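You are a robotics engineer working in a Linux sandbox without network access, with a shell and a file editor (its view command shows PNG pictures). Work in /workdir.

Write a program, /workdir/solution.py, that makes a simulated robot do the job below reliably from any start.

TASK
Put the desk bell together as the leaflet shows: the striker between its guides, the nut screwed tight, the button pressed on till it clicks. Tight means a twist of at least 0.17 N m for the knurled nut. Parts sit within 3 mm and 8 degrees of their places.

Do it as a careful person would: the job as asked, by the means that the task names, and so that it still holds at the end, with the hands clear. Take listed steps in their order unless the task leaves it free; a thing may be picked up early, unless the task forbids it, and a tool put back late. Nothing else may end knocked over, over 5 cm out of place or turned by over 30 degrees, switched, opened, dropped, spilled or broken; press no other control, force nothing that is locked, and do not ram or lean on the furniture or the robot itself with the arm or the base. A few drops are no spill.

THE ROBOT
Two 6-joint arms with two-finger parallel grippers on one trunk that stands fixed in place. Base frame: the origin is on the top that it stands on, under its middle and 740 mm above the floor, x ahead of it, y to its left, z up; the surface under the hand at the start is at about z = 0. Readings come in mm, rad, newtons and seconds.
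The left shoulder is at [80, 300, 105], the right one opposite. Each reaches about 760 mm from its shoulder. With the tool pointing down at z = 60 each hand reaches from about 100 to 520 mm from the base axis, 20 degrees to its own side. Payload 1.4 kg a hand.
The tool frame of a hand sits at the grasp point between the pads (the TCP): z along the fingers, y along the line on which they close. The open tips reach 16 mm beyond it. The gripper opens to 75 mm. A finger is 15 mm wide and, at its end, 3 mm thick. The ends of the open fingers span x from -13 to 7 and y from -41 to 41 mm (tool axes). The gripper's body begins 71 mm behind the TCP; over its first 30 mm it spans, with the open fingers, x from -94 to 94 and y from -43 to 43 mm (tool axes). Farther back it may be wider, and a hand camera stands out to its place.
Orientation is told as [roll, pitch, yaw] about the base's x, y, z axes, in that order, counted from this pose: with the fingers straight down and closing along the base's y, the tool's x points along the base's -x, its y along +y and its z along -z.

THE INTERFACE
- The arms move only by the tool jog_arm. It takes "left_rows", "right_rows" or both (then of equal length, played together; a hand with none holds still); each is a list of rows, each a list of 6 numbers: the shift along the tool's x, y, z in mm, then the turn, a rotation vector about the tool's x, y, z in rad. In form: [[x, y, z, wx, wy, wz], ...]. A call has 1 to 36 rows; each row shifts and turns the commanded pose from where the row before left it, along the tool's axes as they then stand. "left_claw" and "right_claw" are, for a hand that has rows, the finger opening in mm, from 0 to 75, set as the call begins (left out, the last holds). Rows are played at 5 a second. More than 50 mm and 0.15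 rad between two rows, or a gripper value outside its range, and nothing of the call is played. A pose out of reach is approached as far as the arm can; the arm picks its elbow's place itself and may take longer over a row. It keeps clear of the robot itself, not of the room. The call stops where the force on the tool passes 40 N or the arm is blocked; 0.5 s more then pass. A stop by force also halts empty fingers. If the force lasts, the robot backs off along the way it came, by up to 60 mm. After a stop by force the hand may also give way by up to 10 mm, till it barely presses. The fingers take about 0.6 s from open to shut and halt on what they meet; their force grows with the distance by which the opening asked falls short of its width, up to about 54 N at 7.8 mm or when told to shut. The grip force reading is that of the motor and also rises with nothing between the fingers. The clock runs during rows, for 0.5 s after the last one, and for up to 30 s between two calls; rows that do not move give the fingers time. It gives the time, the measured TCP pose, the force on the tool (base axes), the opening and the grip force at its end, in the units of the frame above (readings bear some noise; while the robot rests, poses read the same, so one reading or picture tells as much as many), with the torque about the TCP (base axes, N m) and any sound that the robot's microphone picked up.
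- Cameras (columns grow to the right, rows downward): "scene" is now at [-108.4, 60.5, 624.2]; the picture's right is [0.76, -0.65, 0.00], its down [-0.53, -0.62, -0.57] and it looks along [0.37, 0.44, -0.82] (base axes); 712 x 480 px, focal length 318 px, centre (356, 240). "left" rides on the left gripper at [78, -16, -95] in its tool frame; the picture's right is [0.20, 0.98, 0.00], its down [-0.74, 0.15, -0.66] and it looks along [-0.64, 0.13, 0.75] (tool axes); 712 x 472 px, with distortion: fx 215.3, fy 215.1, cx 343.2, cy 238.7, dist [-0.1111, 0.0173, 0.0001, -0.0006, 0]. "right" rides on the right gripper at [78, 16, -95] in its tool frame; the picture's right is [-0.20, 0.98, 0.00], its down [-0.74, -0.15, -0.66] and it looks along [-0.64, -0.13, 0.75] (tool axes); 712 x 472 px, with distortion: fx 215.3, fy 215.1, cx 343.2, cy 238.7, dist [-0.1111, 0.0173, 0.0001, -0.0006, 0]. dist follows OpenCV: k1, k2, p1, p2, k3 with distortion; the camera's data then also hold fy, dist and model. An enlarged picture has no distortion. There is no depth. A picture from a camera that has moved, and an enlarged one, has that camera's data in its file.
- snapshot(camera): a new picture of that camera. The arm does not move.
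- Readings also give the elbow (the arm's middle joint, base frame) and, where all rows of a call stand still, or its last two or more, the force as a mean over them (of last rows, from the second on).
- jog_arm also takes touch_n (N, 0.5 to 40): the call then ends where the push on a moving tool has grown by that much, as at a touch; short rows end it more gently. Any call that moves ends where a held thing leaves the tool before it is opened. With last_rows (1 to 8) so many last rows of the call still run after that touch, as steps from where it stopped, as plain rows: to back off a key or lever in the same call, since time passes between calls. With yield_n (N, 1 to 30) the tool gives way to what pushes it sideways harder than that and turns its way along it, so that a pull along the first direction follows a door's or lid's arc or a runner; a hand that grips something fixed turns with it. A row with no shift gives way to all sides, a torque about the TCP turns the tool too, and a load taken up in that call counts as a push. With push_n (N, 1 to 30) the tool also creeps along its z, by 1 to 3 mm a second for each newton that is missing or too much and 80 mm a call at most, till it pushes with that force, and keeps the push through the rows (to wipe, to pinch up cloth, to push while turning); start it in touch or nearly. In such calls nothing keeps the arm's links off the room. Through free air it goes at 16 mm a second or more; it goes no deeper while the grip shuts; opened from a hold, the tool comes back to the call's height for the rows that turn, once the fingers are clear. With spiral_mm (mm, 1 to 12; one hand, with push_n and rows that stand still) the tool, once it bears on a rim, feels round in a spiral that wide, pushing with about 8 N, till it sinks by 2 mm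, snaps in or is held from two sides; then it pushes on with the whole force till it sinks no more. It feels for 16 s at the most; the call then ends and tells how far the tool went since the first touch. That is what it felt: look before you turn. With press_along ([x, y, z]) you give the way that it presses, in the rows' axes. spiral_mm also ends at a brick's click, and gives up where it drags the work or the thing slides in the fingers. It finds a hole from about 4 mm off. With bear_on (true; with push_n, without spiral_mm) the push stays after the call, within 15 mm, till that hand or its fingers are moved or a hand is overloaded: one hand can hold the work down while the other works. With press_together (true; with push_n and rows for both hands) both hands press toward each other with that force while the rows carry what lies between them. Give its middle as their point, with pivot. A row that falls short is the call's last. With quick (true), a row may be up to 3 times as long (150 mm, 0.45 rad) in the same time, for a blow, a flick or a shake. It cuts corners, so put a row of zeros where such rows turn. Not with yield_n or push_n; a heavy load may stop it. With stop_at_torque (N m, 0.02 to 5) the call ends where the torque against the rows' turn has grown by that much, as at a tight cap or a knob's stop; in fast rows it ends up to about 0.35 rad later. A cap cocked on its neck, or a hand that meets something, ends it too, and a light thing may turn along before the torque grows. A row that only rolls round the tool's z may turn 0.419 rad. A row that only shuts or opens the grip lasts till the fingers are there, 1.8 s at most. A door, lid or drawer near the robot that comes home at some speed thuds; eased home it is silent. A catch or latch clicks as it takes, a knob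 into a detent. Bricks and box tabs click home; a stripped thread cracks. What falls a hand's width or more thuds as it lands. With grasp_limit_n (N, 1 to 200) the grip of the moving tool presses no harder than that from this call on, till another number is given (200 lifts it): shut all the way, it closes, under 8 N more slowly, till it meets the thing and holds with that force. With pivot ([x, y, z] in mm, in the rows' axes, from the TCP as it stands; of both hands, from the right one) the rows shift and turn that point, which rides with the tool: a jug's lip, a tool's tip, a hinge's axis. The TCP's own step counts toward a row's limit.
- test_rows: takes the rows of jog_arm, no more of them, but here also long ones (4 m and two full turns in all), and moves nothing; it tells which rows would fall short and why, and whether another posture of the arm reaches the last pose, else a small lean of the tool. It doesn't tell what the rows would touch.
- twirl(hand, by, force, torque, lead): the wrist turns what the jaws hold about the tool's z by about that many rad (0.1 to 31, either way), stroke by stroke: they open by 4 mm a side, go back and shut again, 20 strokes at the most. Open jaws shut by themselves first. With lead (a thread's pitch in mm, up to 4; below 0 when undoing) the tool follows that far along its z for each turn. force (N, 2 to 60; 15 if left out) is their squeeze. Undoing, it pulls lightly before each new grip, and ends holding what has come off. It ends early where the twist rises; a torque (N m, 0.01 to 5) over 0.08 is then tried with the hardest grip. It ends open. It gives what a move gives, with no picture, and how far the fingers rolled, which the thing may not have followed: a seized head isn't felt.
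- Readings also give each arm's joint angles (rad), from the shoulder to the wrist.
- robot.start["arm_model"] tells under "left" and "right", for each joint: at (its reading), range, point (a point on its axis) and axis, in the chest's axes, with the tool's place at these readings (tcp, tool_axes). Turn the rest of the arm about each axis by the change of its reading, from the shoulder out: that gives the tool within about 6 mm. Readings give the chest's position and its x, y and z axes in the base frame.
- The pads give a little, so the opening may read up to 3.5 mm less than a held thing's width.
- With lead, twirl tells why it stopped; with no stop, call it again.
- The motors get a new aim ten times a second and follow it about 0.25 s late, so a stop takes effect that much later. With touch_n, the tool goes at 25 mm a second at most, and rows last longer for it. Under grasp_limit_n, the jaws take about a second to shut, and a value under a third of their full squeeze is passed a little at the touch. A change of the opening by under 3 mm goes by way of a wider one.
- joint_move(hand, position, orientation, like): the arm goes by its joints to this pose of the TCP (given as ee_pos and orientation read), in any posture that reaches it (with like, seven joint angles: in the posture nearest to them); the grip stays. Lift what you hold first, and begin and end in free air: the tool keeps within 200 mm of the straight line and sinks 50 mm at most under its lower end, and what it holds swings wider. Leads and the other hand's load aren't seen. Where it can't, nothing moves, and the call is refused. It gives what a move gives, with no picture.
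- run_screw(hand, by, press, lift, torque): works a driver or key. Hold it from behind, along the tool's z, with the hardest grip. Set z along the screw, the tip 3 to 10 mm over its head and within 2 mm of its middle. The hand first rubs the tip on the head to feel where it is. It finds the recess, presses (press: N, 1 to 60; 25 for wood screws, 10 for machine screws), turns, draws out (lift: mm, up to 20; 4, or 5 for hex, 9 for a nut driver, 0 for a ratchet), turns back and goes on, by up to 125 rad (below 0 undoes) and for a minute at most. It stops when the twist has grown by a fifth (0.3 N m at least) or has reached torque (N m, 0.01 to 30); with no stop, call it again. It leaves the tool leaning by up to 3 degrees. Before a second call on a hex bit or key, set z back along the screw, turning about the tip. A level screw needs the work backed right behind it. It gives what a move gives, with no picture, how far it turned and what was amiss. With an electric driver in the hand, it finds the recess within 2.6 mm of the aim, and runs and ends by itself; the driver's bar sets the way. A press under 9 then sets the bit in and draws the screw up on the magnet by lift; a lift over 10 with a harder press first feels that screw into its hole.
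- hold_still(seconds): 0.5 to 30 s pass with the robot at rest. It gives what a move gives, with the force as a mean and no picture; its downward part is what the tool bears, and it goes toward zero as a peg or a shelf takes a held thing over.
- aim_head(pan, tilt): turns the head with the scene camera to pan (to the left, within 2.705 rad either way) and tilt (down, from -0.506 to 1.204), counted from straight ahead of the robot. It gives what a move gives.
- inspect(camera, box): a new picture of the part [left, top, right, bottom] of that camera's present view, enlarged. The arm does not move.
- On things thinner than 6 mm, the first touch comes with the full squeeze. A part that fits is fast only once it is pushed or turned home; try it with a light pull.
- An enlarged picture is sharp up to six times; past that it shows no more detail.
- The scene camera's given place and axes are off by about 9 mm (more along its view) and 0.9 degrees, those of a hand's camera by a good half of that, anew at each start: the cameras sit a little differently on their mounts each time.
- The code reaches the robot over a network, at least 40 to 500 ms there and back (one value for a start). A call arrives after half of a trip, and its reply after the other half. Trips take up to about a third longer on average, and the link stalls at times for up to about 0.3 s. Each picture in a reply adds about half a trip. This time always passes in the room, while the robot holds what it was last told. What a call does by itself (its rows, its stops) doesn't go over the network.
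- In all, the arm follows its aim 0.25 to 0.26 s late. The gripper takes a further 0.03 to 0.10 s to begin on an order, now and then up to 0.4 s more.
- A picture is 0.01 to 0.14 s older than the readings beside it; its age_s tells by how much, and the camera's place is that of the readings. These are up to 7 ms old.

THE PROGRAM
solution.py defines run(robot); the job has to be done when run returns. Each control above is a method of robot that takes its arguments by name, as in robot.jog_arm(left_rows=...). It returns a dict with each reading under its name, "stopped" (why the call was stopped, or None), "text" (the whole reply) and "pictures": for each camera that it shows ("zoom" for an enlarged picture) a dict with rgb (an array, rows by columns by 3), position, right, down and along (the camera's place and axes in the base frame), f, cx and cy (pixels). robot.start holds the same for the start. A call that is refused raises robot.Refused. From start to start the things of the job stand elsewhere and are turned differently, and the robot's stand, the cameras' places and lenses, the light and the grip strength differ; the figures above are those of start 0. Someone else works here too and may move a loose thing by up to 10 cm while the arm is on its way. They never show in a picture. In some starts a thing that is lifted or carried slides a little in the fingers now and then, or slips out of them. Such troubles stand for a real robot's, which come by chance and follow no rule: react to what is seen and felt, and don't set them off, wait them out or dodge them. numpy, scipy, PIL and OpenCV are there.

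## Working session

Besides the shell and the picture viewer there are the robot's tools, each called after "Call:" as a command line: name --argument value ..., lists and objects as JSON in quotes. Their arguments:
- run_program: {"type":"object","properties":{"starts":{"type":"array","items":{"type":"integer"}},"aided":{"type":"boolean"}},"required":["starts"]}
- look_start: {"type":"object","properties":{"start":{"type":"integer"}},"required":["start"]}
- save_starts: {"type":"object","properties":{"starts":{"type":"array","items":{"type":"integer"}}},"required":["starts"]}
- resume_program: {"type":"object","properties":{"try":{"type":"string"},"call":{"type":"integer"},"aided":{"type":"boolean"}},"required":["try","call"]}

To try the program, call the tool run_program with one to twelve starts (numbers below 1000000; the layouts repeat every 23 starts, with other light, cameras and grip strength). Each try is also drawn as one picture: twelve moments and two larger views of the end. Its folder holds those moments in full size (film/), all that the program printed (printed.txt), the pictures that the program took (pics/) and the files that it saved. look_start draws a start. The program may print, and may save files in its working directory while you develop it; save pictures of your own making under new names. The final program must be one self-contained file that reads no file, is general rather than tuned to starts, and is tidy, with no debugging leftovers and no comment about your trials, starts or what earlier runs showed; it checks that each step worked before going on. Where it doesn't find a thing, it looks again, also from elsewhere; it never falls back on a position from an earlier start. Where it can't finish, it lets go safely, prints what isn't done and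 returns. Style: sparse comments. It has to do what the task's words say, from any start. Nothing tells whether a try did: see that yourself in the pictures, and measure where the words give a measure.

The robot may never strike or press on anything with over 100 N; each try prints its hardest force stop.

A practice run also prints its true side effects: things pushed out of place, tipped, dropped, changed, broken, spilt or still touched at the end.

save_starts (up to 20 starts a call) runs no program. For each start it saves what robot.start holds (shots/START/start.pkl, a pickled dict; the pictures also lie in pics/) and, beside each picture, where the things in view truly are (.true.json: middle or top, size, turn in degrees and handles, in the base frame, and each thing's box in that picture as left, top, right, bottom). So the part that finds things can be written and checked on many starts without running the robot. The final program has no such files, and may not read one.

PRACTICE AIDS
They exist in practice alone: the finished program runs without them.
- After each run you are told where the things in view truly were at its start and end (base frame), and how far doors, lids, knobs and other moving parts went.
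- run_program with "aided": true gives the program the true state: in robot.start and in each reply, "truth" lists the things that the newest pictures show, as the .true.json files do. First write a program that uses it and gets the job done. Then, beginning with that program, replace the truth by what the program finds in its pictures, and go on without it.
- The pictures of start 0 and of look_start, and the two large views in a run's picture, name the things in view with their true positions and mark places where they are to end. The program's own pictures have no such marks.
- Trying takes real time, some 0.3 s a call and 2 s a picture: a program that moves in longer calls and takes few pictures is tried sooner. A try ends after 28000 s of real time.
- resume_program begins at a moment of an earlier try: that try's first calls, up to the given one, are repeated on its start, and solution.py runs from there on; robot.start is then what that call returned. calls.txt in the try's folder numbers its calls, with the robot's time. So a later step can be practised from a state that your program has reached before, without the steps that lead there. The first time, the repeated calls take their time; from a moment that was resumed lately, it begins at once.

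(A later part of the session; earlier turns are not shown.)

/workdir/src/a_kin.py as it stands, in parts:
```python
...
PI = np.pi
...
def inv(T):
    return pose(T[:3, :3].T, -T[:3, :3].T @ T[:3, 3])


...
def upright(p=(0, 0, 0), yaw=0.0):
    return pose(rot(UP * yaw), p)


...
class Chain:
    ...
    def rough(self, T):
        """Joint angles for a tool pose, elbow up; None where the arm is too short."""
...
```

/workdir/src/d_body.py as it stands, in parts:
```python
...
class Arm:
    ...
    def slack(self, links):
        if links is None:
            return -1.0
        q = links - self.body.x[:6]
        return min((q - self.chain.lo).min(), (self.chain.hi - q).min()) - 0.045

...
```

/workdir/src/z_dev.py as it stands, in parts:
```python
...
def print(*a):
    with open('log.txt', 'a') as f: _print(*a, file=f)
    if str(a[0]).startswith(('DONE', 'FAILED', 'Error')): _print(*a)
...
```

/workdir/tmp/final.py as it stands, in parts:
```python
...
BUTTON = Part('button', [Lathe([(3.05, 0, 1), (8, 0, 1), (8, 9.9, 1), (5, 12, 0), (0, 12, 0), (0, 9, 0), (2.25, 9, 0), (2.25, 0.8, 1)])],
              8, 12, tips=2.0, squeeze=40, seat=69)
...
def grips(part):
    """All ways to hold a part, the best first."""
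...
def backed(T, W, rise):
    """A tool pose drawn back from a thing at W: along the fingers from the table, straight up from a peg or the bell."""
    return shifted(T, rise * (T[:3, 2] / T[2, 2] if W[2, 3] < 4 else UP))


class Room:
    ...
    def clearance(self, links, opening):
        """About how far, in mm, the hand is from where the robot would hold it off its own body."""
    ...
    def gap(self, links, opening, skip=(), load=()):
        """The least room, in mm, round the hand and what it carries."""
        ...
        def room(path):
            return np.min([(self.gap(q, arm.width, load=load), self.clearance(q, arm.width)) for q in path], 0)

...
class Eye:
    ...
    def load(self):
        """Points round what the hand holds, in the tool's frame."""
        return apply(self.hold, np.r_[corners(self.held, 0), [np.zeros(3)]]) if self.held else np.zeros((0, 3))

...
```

```bash
cd /workdir && ls runs/066_start424 | grep -v "^o[0-9]" ; cat src/a_kin.py | sed -n 40,161p; cat src/f_eye.py
```

```text
calls.txt
cp_beforebutton.txt
cp_beforegong.txt
cp_beforenut.txt
cp_beforeplunger.txt
cp_beforespacer.txt
cp_beforestriker.txt
cp_beforewasher.txt
film
film.png
fits.pkl
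log.txt
pics
printed.txt
solution.py


def inv(T):
    return pose(T[:3, :3].T, -T[:3, :3].T @ T[:3, 3])


def apply(T, P):
    return np.asarray(P, float) @ T[:3, :3].T + T[:3, 3]


def unit(v):
    return np.asarray(v, float) / np.linalg.norm(v)


def shifted(T, d):
    return pose(T[:3, :3], T[:3, 3] + d)


def upright(p=(0, 0, 0), yaw=0.0):
    return pose(rot(UP * yaw), p)


def turned(T, turn, point):
    """The pose turned about a point; both are given in the frame that it stands in."""
    R = rot(turn)
    return pose(R, point - R @ point) @ T


def yaw_of(T):
    return np.arctan2(T[1, 0], T[0, 0])


def lean_of(T):
    return np.arccos(np.clip(T[2, 2], -1, 1))


def wrap(a):
    return (a + PI) % (2 * PI) - PI


def read_pose(r):
    return pose(Rot.from_euler('xyz', r['left_orientation']).as_matrix() @ DOWN, r['left_ee_pos'])


def camera_pose(pic):
    return pose(Rot.from_matrix(np.c_[pic['right'], pic['down'], pic['along']]).as_matrix(), pic['position'])


class Chain:
    """The left arm's six joints, from the model that the robot gives."""

    def __init__(self, start):
        m, live = start['arm_model']['left'], [0, 1, 3, 4, 5, 6]
        C, c = np.array(start['chest axes'], float).T, np.array(start['chest position'], float)
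        self.q0 = np.array(m['at'])[live]
        self.lo, self.hi = np.array(m['range'])[live].T
        self.axes = np.array([unit(C @ m['axis'][j]) for j in live])
        self.points = np.array([C @ m['point'][j] + c for j in live])
        self.T0 = pose(Rot.from_matrix(C @ np.array(m['tool_axes']).T).as_matrix(), C @ m['tcp'] + c)
        T, _, p = self.frames(np.array([0, 0, 1, 1, 1, 0]) * PI / 2)
        wrist = np.array([p[5, 0], p[5, 1], p[4, 2]])
        self.base, self.level, self.wrist = p[0, :2], T[:3, :3], apply(inv(T), wrist)
        flat = [x[0] - p[0, 0] + 1j * x[2] for x in (p[1], p[2], p[3], wrist)]
        self.shoulder, (self.upper, self.fore, self.neck) = flat[0], np.diff(flat)

    def frames(self, q):
        R, p = np.eye(3), np.zeros(3)
        axes, points = [], []
        for a, o, d in zip(self.axes, self.points, q - self.q0):
            axes.append(R @ a)
            points.append(R @ o + p)
            S = rot(a * d)
            R, p = R @ S, p + R @ (o - S @ o)
        return pose(R, p) @ self.T0, np.array(axes), np.array(points)

    def fk(self, q):
        return self.frames(q)[0]

    def jacobian(self, q, X):
        _, axes, points = self.frames(q)
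        return np.vstack([np.cross(axes, X - points).T, axes.T])

    def weight(self, q):
        """Rough torque of gravity on each joint, N m."""
        T, axes, p = self.frames(q)
        centres = np.array([(p[1] + p[2]) / 2, (p[2] + p[3]) / 2, p[4], p[5], apply(T, [-35, 0, -110])])
        mass = np.array([1.4, 1.0, 0.45, 0.4, 0.8]) * (np.arange(1, 6) >= np.arange(6)[:, None])
        moment = mass @ centres - mass.sum(1)[:, None] * p
        return 0.00981 * (moment[:, 0] * axes[:, 1] - moment[:, 1] * axes[:, 0])

    def rough(self, T):
        """Joint angles for a tool pose, elbow up; None where the arm is too short."""
        w = apply(T, self.wrist)
        d = w[:2] - self.base
        az = np.arctan2(d[1], d[0])
        E = rot(-az * UP) @ T[:3, :3] @ self.level.T
        pitch, roll = np.arctan2(E[0, 2], E[2, 2]), np.arcsin(np.clip(-E[1, 2], -1, 1))
        v = np.hypot(*d) + 1j * w[2] - self.neck * np.exp(-1j * pitch) - self.shoulder
        a, b = abs(self.upper), abs(self.fore)
        c = (a * a + abs(v) ** 2 - b * b) / (2 * a * abs(v))
        if abs(c) >= 0.995:
            return None
        upper = a * np.exp(1j * (np.angle(v) + np.arccos(c)))
        q2, q23 = np.angle(self.upper / upper), np.angle(self.fore / (v - upper))
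        return np.array([-az, q2, q23 - q2 + PI / 2, pitch - q23 + PI / 2, roll + PI / 2, np.arctan2(E[1, 0], E[1, 1])])

    def solve(self, T, q=None):
        q = self.rough(T) if q is None else q
        if q is None:
            raise Again('a pose is out of reach')
        for _ in range(3):
            A = self.fk(q)
            gap = np.r_[T[:3, 3] - A[:3, 3], rotvec(T[:3, :3] @ A[:3, :3].T)]
            q = q + np.linalg.lstsq(self.jacobian(q, A[:3, 3]), gap, rcond=1e-5)[0]
        return q

    def polar(self, p):
        d = p[:2] - self.base
        return np.hypot(*d), np.arctan2(d[1], d[0])

    def outward(self, p):
        return unit(np.r_[p[:2] - self.base, 0])


def corners(part, margin):
    ring = np.array([(np.cos(a), np.sin(a), 0) for a in np.arange(8) * PI / 4]) * (part.reach + margin)
    return np.r_[ring, ring * (0.5 if part is FOOT else 1) + UP * (part.height + margin / 2)]


def by_hammer(view, T):
    """The striker's pose, given its ring's, turned to where the picture shows its hammer."""
    yaws = np.arange(48) * PI / 24
    hammer = outline(STRIKER.solids[1:], inv(T)[:3, 3])
    scores = view.score(*hammer, np.array([T @ upright(rot(a * UP) @ HAMMER - HAMMER) for a in yaws]), 2)
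    return T @ upright(yaw=yaws[scores.argmax()])


class Eye:
    """Close looks with the hand's camera: at a part where it stands, at the bell, at what the hand holds."""

    def __init__(self, robot):
        self.robot, self.arm = robot, Arm(robot)
        self.body, self.chain, self.room = self.arm.body, self.arm.chain, Room(self.arm)
        self.places, self.built, self.strays = self.room.places, self.room.built, self.room.strays
        self.unsure, self.traces, self.bias, self.taken = set(), {}, np.zeros(3), {}
        self.gauged, self.done, self.blanks, self.axis = False, [], [], UP
        self.grip, self.looks, self.clear = None, 0, 0.0
        self.yaws, self.votes = np.arange(360) * PI / 180, np.zeros(360)

    @property
    def held(self):
        return self.grip and self.grip.part

    @property
    def hold(self):
        return self.grip.pose

    def load(self):
        """Points round what the hand holds, in the tool's frame."""
        return apply(self.hold, np.r_[corners(self.held, 0), [np.zeros(3)]]) if self.held else np.zeros((0, 3))

    def spread(self, opening):
        if not self.held and abs(opening - self.arm.width) > 1.5:
            self.arm.grip(opening, 2)

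    def travel(self, T):
        if self.arm.adrift:
            self.arm.rest()
        if not self.arm.follow(self.room.way(T, self.load())) and np.linalg.norm((self.arm.tool - T)[:3, 3]) > 8:
            raise Again('the arm was stopped on its way')

    def in_the_way(self):
        tool = inv(self.body.mount)
        return [(fingers(self.arm.width), tool)] + ([(self.held.solids, tool @ self.hold)] if self.held else [])

    def stack(self, without=None):
        """The bell so far; its loose parts lie off its axis and give no edges."""
        solids = list(FOOT.solids)
        for part, height in self.built.items():
            if part is not without:
                solids += [tube(NUT.radius, 9.6, 5.13, height)] if part is NUT and NUT in self.done else [Screen(s, height) for s in part.solids]
        return solids

    def on_bell(self, height, yaw=0.0):
        return self.places[FOOT] @ upright(UP * height, yaw)

    def gauge_fingers(self):
        T = inv(self.body.mount)
        view = self.arm.picture(apply(T, [(x, y, z) for x, z in ((0, 28), (15, -40), (-35, -15)) for y in (-60, 60)]))
        solids = fingers(self.arm.width, -0.15)
        T, share = view.find(solids, at_depths(T, TIP, np.arange(0.79, 1.22, 0.015)), 16, best=6, lean=0.006, spin=0.006, reaches=(10, 6, 4, 3, 2, 2))
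        self.note('fingers', view, [(solids, T)], share, (inv(T) @ inv(self.body.seat))[:3, 3])
        if share < 0.55:
            raise Again('the fingers are not to be made out')
        self.body.seat, self.gauged = inv(T), True

    def frame(self, part, doubt):
        points = corners(part, doubt + 4)
        if part is FOOT and PLUNGER in self.built:
            points = np.r_[points, corners(BUTTON, doubt + 4) + UP * BUTTON.seat]
        points = apply(inv(self.arm.camera) @ self.places[part], points)
        if self.held:
            points = np.r_[points, apply(inv(self.body.mount) @ self.hold, corners(self.held, 4))]
        return self.arm.picture(points)

    def sight(self, part, doubt=3.0, view=None):
        """Looks for a part within doubt mm of where it should be, and corrects its place and the arm's model."""
        view, arm, body = view or self.frame(part, doubt), self.arm, self.body
        W, hiding, first = self.places[part], self.in_the_way(), not body.sightings
        T = inv(arm.camera) @ W
        spread = 0.01 + 0.6 * doubt / np.linalg.norm(T[:3, 3]) + 0.08 * first
        scales = 1 + 0.022 * np.arange(-round(spread / 0.022), round(spread / 0.022) + 1)
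        turns = [0] if part.round or doubt < 5 else np.arange(-2, 3) * 2.4 / part.reach
        guesses = [G for a in turns for G in at_depths(T @ upright(yaw=a), part.middle, scales)]
        solids = self.stack() if part is FOOT else part.showing
        stray = part.whole in self.strays
        lean = 0.1 if first else 0.02 if part in (FOOT, PLUNGER) or stray else 0.004
        T, share = view.find(solids, guesses, doubt, hiding, lean=lean, spin=1e-3 if part.round else 0.1,
                             reaches=(12, 8, 5, 3, 2, 2) if first else (6, 4, 3, 2, 2))
        point = POST_TOP * UP if part is FOOT else part.middle * UP
        seen = apply(T, point)
        ok = share > (0.3 if part in FALLS[PLUNGER] else 0.4)
        if ok:
            facts = arm.q, arm.aim, seen, point[2], 0.003 if part is FOOT else 0.008 if part is part.whole else 0.02, T[:3, 2] if part is FOOT else None
            ok = body.thing is part and body.learn(*facts)
            if not ok:
                p = apply(arm.camera, seen) - point
                raised = stray and p[2] > 4
                body.expect(part, np.r_[p[:2], p[2] if raised else 0 if stray or part is FOOT else W[2, 3]], 50, 2 if raised else 0.2)
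                ok = body.learn(*facts)
            if not ok and part is FOOT and share > 0.65:
                body.unsettle()
                ok = body.learn(*facts)
        if ok:
            self.places[part] = upright(body.x[27:], yaw_of(W if part.round else arm.camera @ T))
            if part in self.unsure:
                self.correct(part, (self.places[part] - W)[:3, 3] * [1, 1, 0])
            if part is FOOT and not self.built:
                self.vote(view, T, np.linalg.norm((self.places[part] - W)[:2, 3]) > 8)
        else:
            body.thing = None
        self.note(part.name, view, [(solids + ([GUIDES] if part is FOOT else []), T @ upright(yaw=yaw_of(self.places[part]) - yaw_of(arm.camera @ T)), hiding)], share, ok,
                  self.places[part][:3, 3], np.degrees(yaw_of(self.places[part])), 'moved', (self.places[part] - W)[:3, 3], 'sur', getattr(body, 'surprise', 0),
                  'scale', np.linalg.norm(apply(inv(arm.camera), self.places[part][:3, 3] + point)) / np.linalg.norm(seen))
        return ok

    def correct(self, part, shift):
        """What was seen only from afar is off in the same way as this part was."""
        self.unsure.remove(part)
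        self.bias += shift
        for other in self.unsure & set(self.places):
            self.places[other] = shifted(self.places[other], shift)
        if self.room.leaflet is not None:
            self.room.leaflet = shifted(self.room.leaflet, shift)

    def vote(self, view, T, anew):
        """Adds this picture's evidence for the guides' direction."""
        T = T @ upright(yaw=-yaw_of(self.arm.camera @ T))
        votes = view.score(GUIDES.P, GUIDES.D, np.array([T @ upright(yaw=a) for a in self.yaws]), 1)
        self.votes = self.votes * (not anew) + votes - np.median(votes)
        k = self.votes.argmax()
        a, b, c = self.votes[[k - 1, k, (k + 1) % 360]]
        self.places[FOOT] = upright(self.places[FOOT][:3, 3], self.yaws[k] + 0.5 * (a - c) / (a - 2 * b + c) * PI / 180)

    def vantage(self, p, part, height, yaw, lean):
        """A tool pose with the fingertips that high from which the camera sees a part at p well, or None."""
        height += max(self.held.tips, 0) + 10 if self.held else 0
        R = (upright(yaw=self.chain.polar(p)[1] + PI + yaw) @ inv(in_hand(lean, 0)))[:3, :3]
        T = pose(R, np.r_[p[:2], height] - R @ TIP - 0.3 * (height - 50) * unit(R[:, 0] * [1, 1, 0]))
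        for out in (0, 25, 50):
            links = self.room.raised(T, 0, out)
            if links is not None and self.room.free(links, [part], self.load()):
                return self.chain.fk(links)

    def between_pads(self, hold):
        """The nearest pose that the shut pads leave to a part."""
        point, axis = apply(hold, self.grip.point), hold[:3, 2]
        return shifted(turned(hold, np.cross(axis, unit(axis * [1, 0, 1])), point), [0, -point[1], 0])

    def fit_in_hand(self, view, wide):
        """The held part's pose in a picture and the share of its outline seen; a wide fit allows for its having slid and swung."""
        part, tool, point = self.held, inv(self.body.mount), self.grip.point
        hiding, holds = self.in_the_way()[:1], [self.hold, self.between_pads(self.hold)]
        if FOOT in self.places:
            hiding.append((self.stack(), inv(self.arm.camera) @ self.places[FOOT]))
        guesses = [G for H in holds for G in at_depths(tool @ H, point, (0.98, 1, 1.02))]
        if wide:
            guesses += [tool @ shifted(turned(holds[1], [0, a, 0], apply(holds[1], point)), [x, 0, z])
                        for a in np.arange(-4, 5) * 0.13 for x in (-5, 0, 5) for z in (-10, -5, 0, 5, 10)]
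        freedom = dict(hiding=hiding, lean=0.02 + 0.06 * wide, spin=1e-3 if part.round else 0.05)
        fits = [view.refine(part.solids, T, **freedom) for T in view.seek(part.solids, guesses, 2.5 + wide, hiding, 3 + 5 * wide)]
        fits += [view.refine(part.solids, tool @ H, reaches=(3, 2, 2), **freedom) for H in holds]
        fits = [fit for fit in fits if abs(apply(self.body.mount @ fit[0], point)[1]) < 1.3] or [(tool @ self.hold, 0.0)]
        if not part.round:
            for T in (max(fits, key=lambda fit: fit[1])[0], tool @ self.hold):
                fits.append(view.refine(part.solids, view.swivel(part.solids, T, point), **freedom))
        was = apply(tool @ self.hold, point)
        return max(fits, key=lambda fit: fit[1] - 0.008 * min(np.linalg.norm(apply(fit[0], point) - was), 10))

    def look_in_hand(self, view=None, wide=False):
        """Corrects the held part's pose in the hand, looking closer and wider where it seems to have slid."""
        part, tool, point, own = self.held, inv(self.body.mount), self.grip.point, view is None
        view = view or self.arm.picture(apply(tool @ self.hold, corners(part, 18 if wide else 6.5)))
        T, share = self.fit_in_hand(view, wide)
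        D = inv(tool @ self.hold) @ T
        was, now = apply(tool @ self.hold, point), apply(T, point)
        scale = np.linalg.norm(was) / np.linalg.norm(now)
        self.note('held ' + part.name + ' wide' * wide, view, [(part.solids, T, self.in_the_way()[:1])], share, 'd', apply(D, point) - point, np.degrees(rotvec(D[:3, :3])), 'y', apply(self.body.mount @ T, point)[1], 'scale', scale)
        slid = np.linalg.norm(now * scale - was) > 0.8 or np.linalg.norm(rotvec(D[:3, :3])) > 0.035
        if not wide and (share < max(0.45, 0.78 * self.clear) or slid and not own):
            return self.look_in_hand(wide=own)
        if share < 0.35:
            return False
        self.looks, self.clear = 1 if slid else min(self.looks + 1, 3), max(self.clear, share)
        self.grip.pose = self.body.mount @ at_depths(T, point, [scale ** (self.looks / (self.looks + 1)) if not wide else 1])[0]
        return True

    def look_on_bell(self, part, view, heights):
        """How high a part sits on the post and how it is turned against the guides; None where it isn't seen there."""
        F = inv(self.arm.camera) @ self.places[FOOT]
        hiding = self.in_the_way() + [(self.stack(part), F)]
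        guesses, stray = [F @ upright(UP * z) for z in heights], part in self.strays
        if stray and part is STRIKER:
            guesses = [by_hammer(view, view.find(part.solids[:1], guesses, 1.5, hiding)[0])]
        T, share = view.find(part.solids, guesses, 1.5, hiding, lean=0.02 + 0.05 * stray, spin=1e-3 if part.round else 0.05)
        eye, mark = inv(F)[:3, 3], part.middle * UP if part is not STRIKER else 4 * UP
        ray = apply(inv(F) @ T, mark) - eye
        nearest = eye - ray * (eye[:2] @ ray[:2]) / (ray[:2] @ ray[:2])
        self.note('on bell ' + part.name, view, [(part.solids, T, hiding)], share, nearest - mark, (inv(F) @ T)[:3, 3], np.degrees(rotvec((inv(F) @ T)[:3, :3])))
        if share > 0.35 + 0.2 * stray and np.linalg.norm(nearest[:2]) < 2 and np.linalg.norm((inv(F) @ T)[:2, 3]) < 4:
            return nearest[2] - mark[2], yaw_of(inv(F) @ T)
```

Call:
save_starts --starts '[424]'

```text
shots/424: start.pkl, pics/000_scene.true.json, pics/000_right.true.json, pics/000_left.true.json
```

```bash
cd /workdir && python - <<'E'
import json
for c in ('scene','left'):
    d=json.load(open(f'shots/424/pics/000_{c}.true.json'))
    for t in (d if isinstance(d,list) else d.get('things',d)):
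        print(c,t)
E
grep -n "found\|body" runs/066_start424/log.txt | head -20 | cut -c1-260; grep -n " foot " runs/066_start424/log.txt | head -12 | cut -c1-160
```

```text
scene {'name': 'bell foot', 'centre': [235.0, 174.0, 28.0], 'size': [84.0, 84.0, 55.0], 'yaw': -118.0, 'tilt': 0, 'foot_top_z': [0.0, 55.0], 'box': [321, 216, 361, 253]}
scene {'name': 'bell striker', 'centre': [172.0, 316.0, 8.0], 'size': [33.0, 17.0, 15.0], 'yaw': -123.0, 'tilt': 0, 'foot_top_z': [0.0, 15.0], 'box': [259, 233, 271, 246]}
scene {'name': 'bell spacer', 'centre': [140.0, 221.0, 11.0], 'size': [17.0, 16.0, 22.0], 'yaw': 76.0, 'tilt': 0, 'foot_top_z': [0.0, 22.0], 'box': [296, 258, 306, 271]}
scene {'name': 'fibre washer', 'centre': [412.0, 274.0, 16.0], 'size': [22.0, 21.0, 4.0], 'yaw': -108.0, 'tilt': 0, 'foot_top_z': [14.0, 18.0], 'box': [322, 153, 331, 161]}
scene {'name': 'bell gong', 'centre': [170.0, 70.0, 14.0], 'size': [58.0, 58.0, 28.0], 'yaw': -14.0, 'tilt': 0, 'foot_top_z': [0.0, 28.0], 'box': [365, 261, 395, 291]}
scene {'name': 'bell plunger', 'centre': [442.0, 368.0, 36.0], 'size': [9.0, 9.0, 55.0], 'yaw': -108.0, 'tilt': 2, 'foot_top_z': [8.0, 63.0], 'box': [290, 123, 295, 136]}
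scene {'name': 'knurled nut', 'centre': [80.0, 136.0, 5.0], 'size': [25.0, 24.0, 10.0], 'yaw': 11.0, 'tilt': 0, 'foot_top_z': [0.0, 10.0], 'box': [324, 301, 339, 315]}
scene {'name': 'bell button', 'centre': [23.0, 166.0, 6.0], 'size': [16.0, 16.0, 12.0], 'yaw': -121.0, 'tilt': 0, 'foot_top_z': [0.0, 12.0], 'box': [300, 327, 309, 338]}
scene {'name': 'bell parts board', 'centre': [427.0, 321.0, 13.0], 'size': [150.0, 60.0, 26.0], 'yaw': -108.0, 'tilt': 0, 'foot_top_z': [0.0, 26.0], 'box': [279, 130, 343, 174]}
scene {'name': 'bell leaflet', 'centre': [445.0, 30.0, 133.0], 'size': [420.0, 193.0, 265.0], 'yaw': -123.0, 'tilt': 0, 'foot_top_z': [0.0, 265.0], 'box': [343, 6, 597, 265]}
left {'name': 'bell foot', 'centre': [235.0, 174.0, 28.0], 'size': [84.0, 84.0, 55.0], 'yaw': -118.0, 'tilt': 0, 'foot_top_z': [0.0, 55.0]}
left {'name': 'bell striker', 'centre': [172.0, 316.0, 8.0], 'size': [33.0, 17.0, 15.0], 'yaw': -123.0, 'tilt': 0, 'foot_top_z': [0.0, 15.0]}
left {'name': 'bell spacer', 'centre': [140.0, 221.0, 11.0], 'size': [17.0, 16.0, 22.0], 'yaw': 76.0, 'tilt': 0, 'foot_top_z': [0.0, 22.0]}
left {'name': 'fibre washer', 'centre': [412.0, 274.0, 16.0], 'size': [22.0, 21.0, 4.0], 'yaw': -108.0, 'tilt': 0, 'foot_top_z': [14.0, 18.0], 'box': [315, 143, 336, 165]}
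left {'name': 'bell gong', 'centre': [170.0, 70.0, 14.0], 'size': [58.0, 58.0, 28.0], 'yaw': -14.0, 'tilt': 0, 'foot_top_z': [0.0, 28.0]}
left {'name': 'bell plunger', 'centre': [442.0, 368.0, 36.0], 'size': [9.0, 9.0, 55.0], 'yaw': -108.0, 'tilt': 2, 'foot_top_z': [8.0, 63.0], 'box': [400, 199, 410, 222]}
left {'name': 'knurled nut', 'centre': [80.0, 136.0, 5.0], 'size': [25.0, 24.0, 10.0], 'yaw': 11.0, 'tilt': 0, 'foot_top_z': [0.0, 10.0]}
left {'name': 'bell button', 'centre': [23.0, 166.0, 6.0], 'size': [16.0, 16.0, 12.0], 'yaw': -121.0, 'tilt': 0, 'foot_top_z': [0.0, 12.0]}
left {'name': 'bell parts board', 'centre': [427.0, 321.0, 13.0], 'size': [150.0, 60.0, 26.0], 'yaw': -108.0, 'tilt': 0, 'foot_top_z': [0.0, 26.0], 'box': [294, 111, 432, 217]}
left {'name': 'bell leaflet', 'centre': [445.0, 30.0, 133.0], 'size': [420.0, 193.0, 265.0], 'yaw': -123.0, 'tilt': 0, 'foot_top_z': [0.0, 265.0], 'box': [-89, -48, 311, 526]}
3:  15.5 found scene button 0.921 [ 28.36 160.9   -0.  ] -0.000
4:  15.5 found scene washer 0.866 [425.61 269.41  14.  ] -0.000
5:  15.5 found scene foot 0.782 [244.73 167.9    0.  ] 0.001
6:  15.5 found scene nut 0.769 [ 86.48 130.38   0.  ] -0.002
7:  15.5 found scene spacer 0.754 [148.43 217.26  -0.  ] 0.000
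8:  15.5 found scene gong 0.696 [177.25  63.18   0.  ] 0.000
9:  15.5 found scene plunger 0.694 [459.15 366.2    8.  ] 0.014
10:  15.5 found scene striker 0.683 [185.83 320.67   0.  ] -122.752
19:  75.5 body 7 [  0.32  -2.29 -19.3  -68.71  16.67   7.61   0.     0.5    1.97   7.3    7.63   0.   423.98  30.52  93.26  79.04  83.17  28.06   0.16   0.5    1.55   2.84  -1.11   0.65  -0.62  -0.94   0.3 ]
230: 679.7 found left button 0.921 [ 40.81 161.66   0.  ] 0.000
234: 692.9 TEXT jog_arm ["left hand out of reach, approached as far as the arm can: row 2 (row 2: the arm would meet the robot's body; short by 10.0 mm and 0.035 rad)"]
237: 712.3 found left button 0.914 [ 40.59 161.63   0.  ] 0.000
240: 729.9 found left button 0.899 [ 40.48 162.1    0.  ] 0.000
243: 747.2 found left button 0.922 [ 40.39 161.44   0.  ] 0.000
246: 765.3 found left button 0.908 [ 40.01 162.28   0.  ] 0.000
249: 783.5 found left button 0.911 [ 40.19 161.77   0.  ] 0.000
252: 800.5 found left button 0.903 [ 39.59 162.15   0.  ] 0.000
255: 818.2 found left button 0.924 [ 40.28 161.2    0.  ] 0.000
258: 835.2 found left button 0.922 [ 39.61 162.     0.  ] 0.000
261: 853.0 found left button 0.907 [ 40.24 162.32   0.  ] 0.000
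5:  15.5 found scene foot 0.782 [244.73 167.9    0.  ] 0.001
12:  50.4 [4] foot 0.680 True [250.21 176.5    0.01] -118.007 moved [5.48 8.6  0.01] sur 4.673 scale 1.000
13:  55.2 [5] foot 0.686 True [251.88 174.4    0.  ] -118.060 moved [ 1.66 -2.1  -0.01] sur 1.734 scale 0.999
14:  58.9 [6] foot 0.679 True [252.69 174.23  -0.  ] -117.852 moved [ 0.81 -0.16 -0.  ] sur 1.433 scale 1.001
15:  62.2 [7] foot 0.690 True [252.1  174.43  -0.  ] -117.883 moved [-0.59  0.2  -0.  ] sur 1.452 scale 1.002
16:  67.4 [8] foot 0.715 True [252.64 174.5    0.  ] -117.840 moved [0.54 0.07 0.01] sur 3.399 scale 1.001
17:  72.0 [9] foot 0.708 True [252.59 174.35   0.  ] -117.822 moved [-0.04 -0.15 -0.  ] sur 2.560 scale 1.000
18:  75.5 [10] foot 0.699 True [252.65 173.92  -0.  ] -117.826 moved [ 0.06 -0.43 -0.  ] sur 6.440 scale 1.002
34: 117.8 [19] foot 0.703 True [253.41 172.86   0.02] -117.814 moved [ 0.76 -1.06  0.02] sur 0.540 scale 1.001
36: 120.5 [21] foot 0.689 True [253.47 173.08   0.01] -117.758 moved [ 0.06  0.22 -0.01] sur 2.223 scale 0.999
40: 129.8 [23] foot 0.682 True [253.5  173.16   0.03] -117.778 moved [0.03 0.07 0.01] sur 1.080 scale 1.001
43: 131.9 [25] foot 0.647 True [253.69 172.74   0.03] -117.755 moved [ 0.19 -0.41  0.01] sur 3.964 scale 1.001
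```

View /workdir/runs/066_start424/film.png

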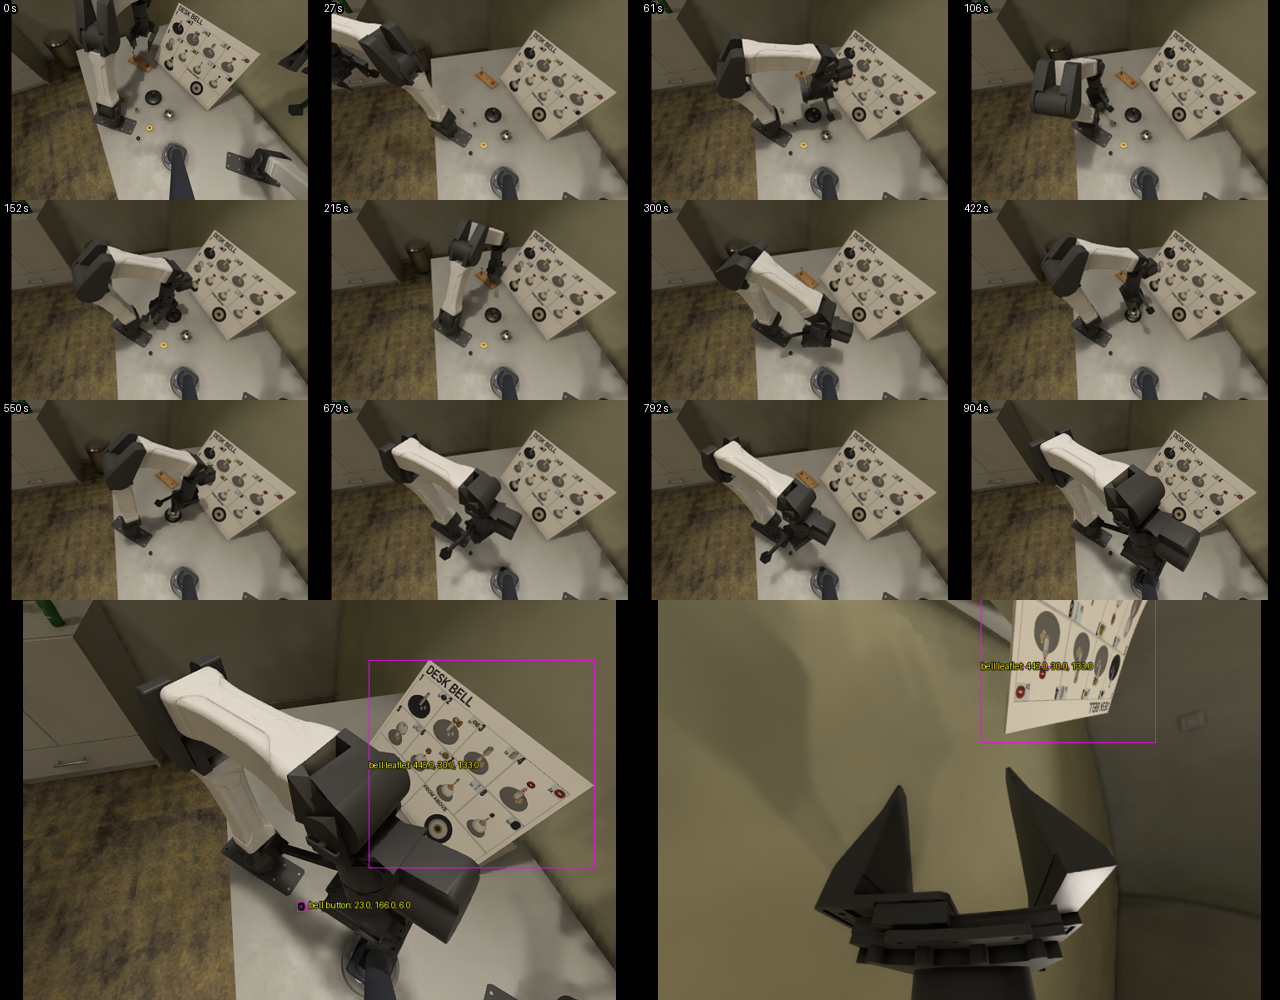

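```bash
cd /workdir; cat > tmp/w6.py <<'E'
exec(open('tmp/w2.py').read().split("if __name__")[0])
job=load('066_start424','beforebutton'); arm=job.arm; room=job.room; ch=job.chain
print('base',ch.base,'lo',ch.lo,'hi',ch.hi,'x',job.body.x[:6])
job.places[BUTTON]=upright([39.8,161.8,0]); W=job.places[BUTTON]
arm.width=32
rows=[]
for grip in grips(BUTTON):
    back=inv(grip.pose)
    for a in np.arange(-32,32)*PI/32:
        T=W@upright(yaw=a)@back
        l=ch.rough(T); h=ch.rough(backed(T,W,28))
        s=min(arm.slack(l),arm.slack(h))
        if s<-0.1: continue
        c=min(room.clearance(q,grip.opening) for q in (l,h))
        g=min(room.gap(q,grip.opening,[BUTTON]) for q in (l,h))
        rows.append((min(c,g,s*200),grip.tilt,grip.cost,a,s,c,g,l))
rows.sort(key=lambda r:-r[0])
for r in rows[:30]: print('%.1f tilt %.2f cost %.1f a %.2f slack %.3f clear %.1f gap %.1f'%r[:7],r[7])
E
./py tmp/w6.py
```

```text
base [ 59.8 299.9] lo [-2.58 -1.54  0.03 -1.54  0.03 -2.06] hi [3.02 2.06 3.05 1.54 3.11 2.06] x [ 0.    0.01 -0.02 -0.07  0.02  0.01]
2.1 tilt -0.30 cost 3.9 a 1.67 slack 0.224 clear 2.1 gap 2.7 [ 1.48  0.07  2.31  1.07  1.38 -0.05]
0.9 tilt -0.30 cost 3.9 a 1.77 slack 0.234 clear 0.9 gap 8.9 [1.44 0.05 2.32 1.06 1.36 0.  ]
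-0.1 tilt -0.42 cost 4.3 a 1.77 slack 0.164 clear -0.1 gap 2.1 [ 1.45  0.18  2.25  1.13  1.36 -0.02]
-0.6 tilt -0.30 cost 3.9 a 1.87 slack 0.245 clear -0.6 gap 17.0 [1.4  0.04 2.34 1.04 1.34 0.06]
-0.7 tilt -0.30 cost 3.9 a 1.57 slack 0.214 clear 3.3 gap -0.7 [ 1.52  0.08  2.29  1.08  1.4  -0.11]
-1.1 tilt -0.42 cost 4.3 a 1.87 slack 0.176 clear -1.1 gap 10.4 [1.4  0.16 2.27 1.11 1.34 0.04]
-1.4 tilt -0.55 cost 4.7 a 1.87 slack 0.097 clear -1.4 gap 3.6 [1.41 0.29 2.2  1.19 1.33 0.01]
-1.9 tilt -0.42 cost 4.3 a 1.96 slack 0.189 clear -1.9 gap 20.2 [1.36 0.14 2.29 1.1  1.32 0.09]
-1.9 tilt -0.55 cost 4.7 a 2.85 slack 0.143 clear -1.9 gap 13.3 [1.13 0.18 2.35 1.13 1.29 0.82]
-2.2 tilt -0.55 cost 4.7 a 1.96 slack 0.111 clear -2.2 gap 13.3 [1.36 0.28 2.22 1.17 1.31 0.05]
-2.3 tilt -0.30 cost 0.9 a 1.87 slack 0.232 clear -1.8 gap -2.3 [1.54 0.06 2.31 1.06 1.49 0.25]
-2.5 tilt -0.42 cost 1.3 a 1.87 slack 0.165 clear -2.5 gap -1.7 [1.52 0.18 2.24 1.13 1.47 0.22]
-2.6 tilt -0.42 cost 4.3 a 2.06 slack 0.203 clear -2.6 gap 20.9 [1.32 0.12 2.32 1.08 1.3  0.14]
-2.6 tilt -0.42 cost 4.3 a 0.69 slack 0.218 clear -2.6 gap 1.4 [ 2.16  0.09  2.34  1.06  1.87 -0.2 ]
-2.7 tilt -0.30 cost 3.9 a 1.96 slack 0.256 clear -2.7 gap 23.8 [1.36 0.01 2.36 1.03 1.33 0.12]
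-2.8 tilt -0.30 cost 0.9 a 1.96 slack 0.236 clear -2.8 gap 8.9 [1.5  0.04 2.32 1.06 1.48 0.31]
-2.9 tilt -0.55 cost 4.7 a 2.06 slack 0.127 clear -2.9 gap 13.3 [1.31 0.26 2.24 1.15 1.28 0.1 ]
-3.1 tilt -0.55 cost 4.7 a 2.75 slack 0.128 clear -3.1 gap 13.3 [1.18 0.2  2.31 1.15 1.32 0.77]
-3.1 tilt -0.70 cost 2.1 a 2.55 slack 0.106 clear -3.1 gap 3.2 [1.15 0.32 2.28 1.16 1.22 0.45]
-3.2 tilt -0.55 cost 4.7 a 0.69 slack 0.145 clear -3.2 gap -0.5 [ 2.17  0.23  2.27  1.13  1.89 -0.15]
-3.3 tilt -0.55 cost 4.7 a 2.16 slack 0.144 clear -3.3 gap 13.3 [1.27 0.23 2.27 1.13 1.26 0.15]
-3.3 tilt -0.42 cost 4.3 a 2.85 slack 0.177 clear -3.3 gap 18.6 [1.2  0.07 2.37 1.11 1.36 0.9 ]
-3.3 tilt -0.55 cost 1.7 a 1.96 slack 0.096 clear -3.3 gap 5.8 [1.46 0.29 2.19 1.19 1.42 0.24]
-3.4 tilt -0.42 cost 1.3 a 1.96 slack 0.172 clear -3.4 gap 9.7 [1.48 0.17 2.26 1.12 1.45 0.28]
-3.4 tilt -0.55 cost 4.7 a 2.26 slack 0.162 clear -3.4 gap 13.3 [1.22 0.21 2.3  1.11 1.23 0.19]
-3.5 tilt -0.55 cost 1.7 a 1.87 slack 0.088 clear -2.5 gap -3.5 [1.51 0.31 2.17 1.2  1.45 0.2 ]
-3.6 tilt -0.30 cost 0.9 a 2.06 slack 0.241 clear -3.6 gap 19.4 [1.46 0.03 2.34 1.05 1.46 0.37]
-3.7 tilt -0.70 cost 2.1 a 1.96 slack 0.005 clear -3.7 gap 2.2 [1.44 0.44 2.12 1.27 1.4  0.21]
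-3.7 tilt -0.42 cost 4.3 a 2.16 slack 0.217 clear -3.7 gap 19.8 [1.27 0.1  2.34 1.07 1.28 0.19]
-3.8 tilt -0.42 cost 4.3 a 0.59 slack 0.233 clear -3.8 gap 15.0 [ 2.2   0.07  2.37  1.05  1.89 -0.25]
```

```bash
cd /workdir && ls shots | tr '\n' ' '; for r in 066_start424 061_start401; do echo $r; for p in foot striker spacer washer gong nut plunger button; do grep -E "^ *[0-9.]+ \[[0-9]+\] $p " runs/$r/log.txt | sed -n 3p | cut -c1-90; done; done; python - <<'E'
import json,os
for s in ('10','401'):
  f=f'shots/{s}/pics/000_scene.true.json'
  if os.path.exists(f):
    for t in json.load(open(f)): print(s,t['name'],t['centre'])
E
```

```text
0 1 10 11 12 13 14 15 16 17 18 19 2 20 21 22 23 24 25 3 4 424 46 47 5 6 7 8 9 066_start424
  58.9 [6] foot 0.679 True [252.69 174.23  -0.  ] -117.852 moved [ 0.81 -0.16 -0.  ] sur 1
  91.6 [13] striker 0.710 True [193.96 325.32   0.01] -122.645 moved [-0.09  0.18  0.03] s
 154.9 [34] spacer 0.870 True [157.76 221.35   0.06] 168.750 moved [-0.02 -0.27  0.02] sur
 209.3 [53] washer 0.673 True [430.   275.23  13.97] -157.500 moved [ 0.22 -0.49 -0.  ] su
 247.0 [69] gong 0.710 True [187.53  66.89   0.02] 123.750 moved [ 0.11 -0.39  0.06] sur 8
 291.6 [85] nut 0.776 True [ 97.27 132.51   0.11] 123.748 moved [-0.3   0.05  0.04] sur 4.
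 604.0 [129] plunger 0.780 True [460.88 370.99   8.01] -168.736 moved [-0.33  0.06 -0.  ] 
 691.4 [146] button 0.763 True [ 39.73 161.94   0.08] 101.250 moved [-0.6   0.59  0.05] su
061_start401
  52.4 [6] foot 0.597 True [255.53 173.49  -0.  ] -118.110 moved [ 0.86 -0.37 -0.  ] sur 2
  81.3 [13] striker 0.164 False [194.78 326.11  -0.07] -120.178 moved [0. 0. 0.] sur 9.919
 161.8 [48] spacer 0.780 True [158.97 220.55   0.05] -180.000 moved [-0.25 -0.21  0.01] su
 208.7 [67] washer 0.689 True [430.39 275.16  13.98] -146.250 moved [ 0.24 -0.33 -0.01] su
 252.1 [85] gong 0.682 True [188.1   66.64   0.02] 123.750 moved [-0.17 -0.26  0.04] sur 6
 342.8 [115] nut 0.723 True [ 97.45 131.29   0.09] 123.748 moved [-0.27 -0.08  0.03] sur 4
 611.0 [157] plunger 0.664 True [460.61 370.93   8.01] -168.741 moved [-0.12 -0.42 -0.  ] 
 667.4 [174] button 0.751 True [ 38.89 161.95   0.02] 101.250 moved [0.25 0.91 0.01] sur 5Traceback (most recent call last):
  File "<stdin>", line 5, in <module>
TypeError: string indices must be integers, not 'str'
```

```bash
cd /workdir && python - <<'E'
import json,os,glob,re,numpy as np
np.set_printoptions(precision=1,suppress=True)
names={'foot':'bell foot','spacer':'bell spacer','gong':'bell gong','nut':'knurled nut','button':'bell button','washer':'fibre washer'}
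for r in sorted(glob.glob('runs/06[16]_start*')):
    s=int(r.split('start')[1]); 
    d=json.load(open(f'shots/{s%23}/pics/000_scene.true.json'))
    d=d if isinstance(d,list) else d['things']
    T={t['name']:np.array(t['centre'][:2]) for t in d}
    log=open(r+'/log.txt').read()
    out=[]
    for p,n in names.items():
        m=re.findall(r'\[\d+\] %s [0-9.]+ True \[ *([-0-9.]+) +([-0-9.]+)'%p,log)
        if len(m)>1 and n in T: out.append(np.array(m[1],float)-T[n])
    print(s,s%23,*out)
E
```

```text
400 9 [6.1 2.5] [5.  6.1] [5.7 4.3] [4.7 3.2] [ 7.2 -0.3] [4.7 6.6]
401 10 [19.7 -0.1] [19.2 -0.2] [18.3 -3.1] [17.7 -4.6] [15.6 -5. ] [18.1  1.5]
402 11 [ -1.8 -11.1]
403 12 [12.1  1.3] [8.3 4.8] [10.9  4. ] [ 48.1 -62.3] [12.5 -3.7] [10.7  5.3]
404 13 [-11.5  -1.3] [-14.6  -4.6] [-15.1  -2.6] [-16.2  -2.3] [-15.7  -3.1] [-10.9  -0.1]
405 14 [-6.9  1.1] [-12.5   2.2] [-9.1  5.3] [-10.2   4.7] [-9.1  0.3] [-12.4   5.1]
406 15 [-12.4   0.4] [-14.2   1.9] [73.   8.6] [-13.6   1.1] [-12.6  -2.8] [-13.1   2.3]
407 16 [-77.6 -28.9] [-18.1   2.3] [-19.4  -2.4] [-17.6   0.7] [-17.6  -2.6] [-14.8   1.4]
408 17 [-3.8  4.7] [-6.1  7.2] [-3.4  4.1] [-4.7  6.7] [-2.3  5.4] [-4.8  6.4]
409 18 [-3.7  4.8] [-3.1  5.4] [-1.8  2.3] [-2.7  2.2] [-2.2 -0. ] [-2.6  5.8]
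410 19 [ 98.5 -44.3] [13.9 -1.6] [14.   0.1] [12.8  0.4] [15.2  1.5]
411 20 [-1.4  0.6] [-0.5 -1.2] [-1.  -1.9] [ 0.4 -1.8] [-0.8  1.2]
412 21 [-38.4 -13.7] [5.6 7.8] [4.2 9.1] [4.3 8.5] [6.9 7.1] [4.4 9.4]
413 22 [-5.2  2.4] [-5.9  0.7] [-4.8  0.5] [-5.   0.2] [-5.6  0.5]
414 0 [3. 3.] [-48.   35.2]
415 1 [-10.4   0.3] [-10.3   1. ] [-10.6  -1.5] [-10.4  -1.5] [-9.8  0.3]
416 2 [ 8.  -4.1] [ 8.  -1.1] [ 5.3 -3.1] [ 7.3 -0.1] [ 7.4 -3.6] [ 7.4 -3.1]
417 3 [-14.5   0.4] [-14.1   1.1] [-13.7   1.8] [-15.3  -1.9] [-13.8  -4.3] [-13.2   1.2]
418 4 [ 0.2 -2.2] [-3.6  1.5] [-2.6 -1.2] [-2.5  0.2] [-1.9 -3. ]
419 5 [15.   2.7] [13.4  3.1] [12.8  3.2] [12.8  0.3] [14.2  2.4] [11.2  6.4]
420 6 [11.4 -1.9] [10.4 -2. ] [10.2 -2.9] [ 8.5 -3. ] [ 7.6 -4.3] [ 9.9 -2.3]
421 7 [ 6.8 -1.5] [2.4 0.3] [ 11.  -81.2] [ 4.2 -3.2] [ 4.7 -4.1] [ 3.1 -0.6]
422 8 [ 7.7 -1.8] [5.2 1.6] [ 5.6 -0.6] [ 5.6 -2.6] [ 0.6 -3.7] [5.4 1. ]
424 10 [16.9  0.4] [17.8  0.6] [17.4 -2.7] [17.6 -3.5] [17.3 -4.7] [17.8  1.7]
```

```bash
cd /workdir && python - <<'E'
import json,os,glob,re,numpy as np,pickle
np.set_printoptions(precision=1,suppress=True)
names={'foot':'bell foot','spacer':'bell spacer','gong':'bell gong','nut':'knurled nut','button':'bell button','washer':'fibre washer'}
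for r in sorted(glob.glob('runs/06[16]_start*')):
    s=int(r.split('start')[1]); 
    d=json.load(open(f'shots/{s%23}/pics/000_scene.true.json'))
    d=d if isinstance(d,list) else d['things']
    T={t['name']:np.array(t['centre'][:2]) for t in d}
    log=open(r+'/log.txt').read()
    out=[];sc=[]
    for p,n in names.items():
        m=re.findall(r'\[\d+\] %s [0-9.]+ True \[ *([-0-9.]+) +([-0-9.]+)'%p,log)
        if len(m)>1 and n in T: out.append(np.array(m[1],float)-T[n])
        m=re.findall(r'found scene %s [0-9.]+ \[ *([-0-9.]+) +([-0-9.]+)'%p,log)
        if m and n in T: sc.append(np.array(m[0],float)-T[n])
    print(s,s%23,np.median(out,0),np.median(sc,0))
E
head -c 1500 shots/10/pics/000_scene.true.json
```

```text
400 9 [5.3 3.7] [22.3 12. ]
401 10 [18.2 -1.7] [-10.1  10.1]
402 11 [ -1.8 -11.1] [14.   2.3]
403 12 [11.5  2.7] [-11.5 -12.3]
404 13 [-14.9  -2.4] [ -7.2 -17.6]
405 14 [-9.6  3.5] [ 11.3 -11.3]
406 15 [-12.8   1.5] [0.6 7.7]
407 16 [-17.9  -0.9] [-11.5   5.3]
408 17 [-4.2  5.9] [ 6.5 -1.2]
409 18 [-2.7  3.6] [14.6 -2. ]
410 19 [14.   0.1] [-11.1   2.6]
411 20 [-0.8 -1.2] [10.  -0.7]
412 21 [4.4 8.1] [ 7.9 10.8]
413 22 [-5.2  0.5] [  4.6 -14.5]
414 0 [-22.5  19.1] [ 0.6 -5.4]
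415 1 [-10.4   0.3] [  1.6 -11. ]
416 2 [ 7.4 -3.1] [-4.6  7.4]
417 3 [-14.    0.8] [-8.3 -0.6]
418 4 [-2.5 -1.2] [-0.8 -5.1]
419 5 [13.1  2.9] [ -3.9 -10.7]
420 6 [10.  -2.6] [-1.6  3.9]
421 7 [ 4.4 -2.3] [-1.4 13.6]
422 8 [ 5.5 -1.2] [17.8 16.5]
424 10 [17.5 -1.2] [ 7.8 -5.4]
{"time_s": 0.0, "things": [{"name": "bell foot", "centre": [235.0, 174.0, 28.0], "size": [84.0, 84.0, 55.0], "yaw": -118.0, "tilt": 0, "foot_top_z": [0.0, 55.0], "box": [284, 230, 326, 268]}, {"name": "bell striker", "centre": [172.0, 316.0, 8.0], "size": [33.0, 17.0, 15.0], "yaw": -123.0, "tilt": 0, "foot_top_z": [0.0, 15.0], "box": [219, 254, 232, 268]}, {"name": "bell spacer", "centre": [140.0, 221.0, 11.0], "size": [17.0, 16.0, 22.0], "yaw": 76.0, "tilt": 0, "foot_top_z": [0.0, 22.0], "box": [260, 278, 271, 291]}, {"name": "fibre washer", "centre": [412.0, 274.0, 16.0], "size": [22.0, 21.0, 4.0], "yaw": -108.0, "tilt": 0, "foot_top_z": [14.0, 18.0], "box": [280, 166, 290, 174]}, {"name": "bell gong", "centre": [170.0, 70.0, 14.0], "size": [58.0, 58.0, 28.0], "yaw": -14.0, "tilt": 0, "foot_top_z": [0.0, 28.0], "box": [332, 273, 363, 304]}, {"name": "bell plunger", "centre": [442.0, 368.0, 36.0], "size": [9.0, 9.0, 55.0], "yaw": -108.0, "tilt": 2, "foot_top_z": [8.0, 63.0], "box": [244, 137, 249, 151]}, {"name": "knurled nut", "centre": [80.0, 136.0, 5.0], "size": [25.0, 24.0, 10.0], "yaw": 11.0, "tilt": 0, "foot_top_z": [0.0, 10.0], "box": [293, 318, 308, 334]}, {"name": "bell button", "centre": [23.0, 166.0, 6.0], "size": [16.0, 16.0, 12.0], "yaw": -121.0, "tilt": 0, "foot_top_z": [0.0, 12.0], "box": [269, 349, 279, 360]}, {"name": "bell parts board", "centre": [427.0, 321.0, 13.0], "size": [150.0, 60.0, 26.0], "yaw": -108.0, "tilt": 0, "foot_top_z": [0.0, 26.0], "box": [
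```

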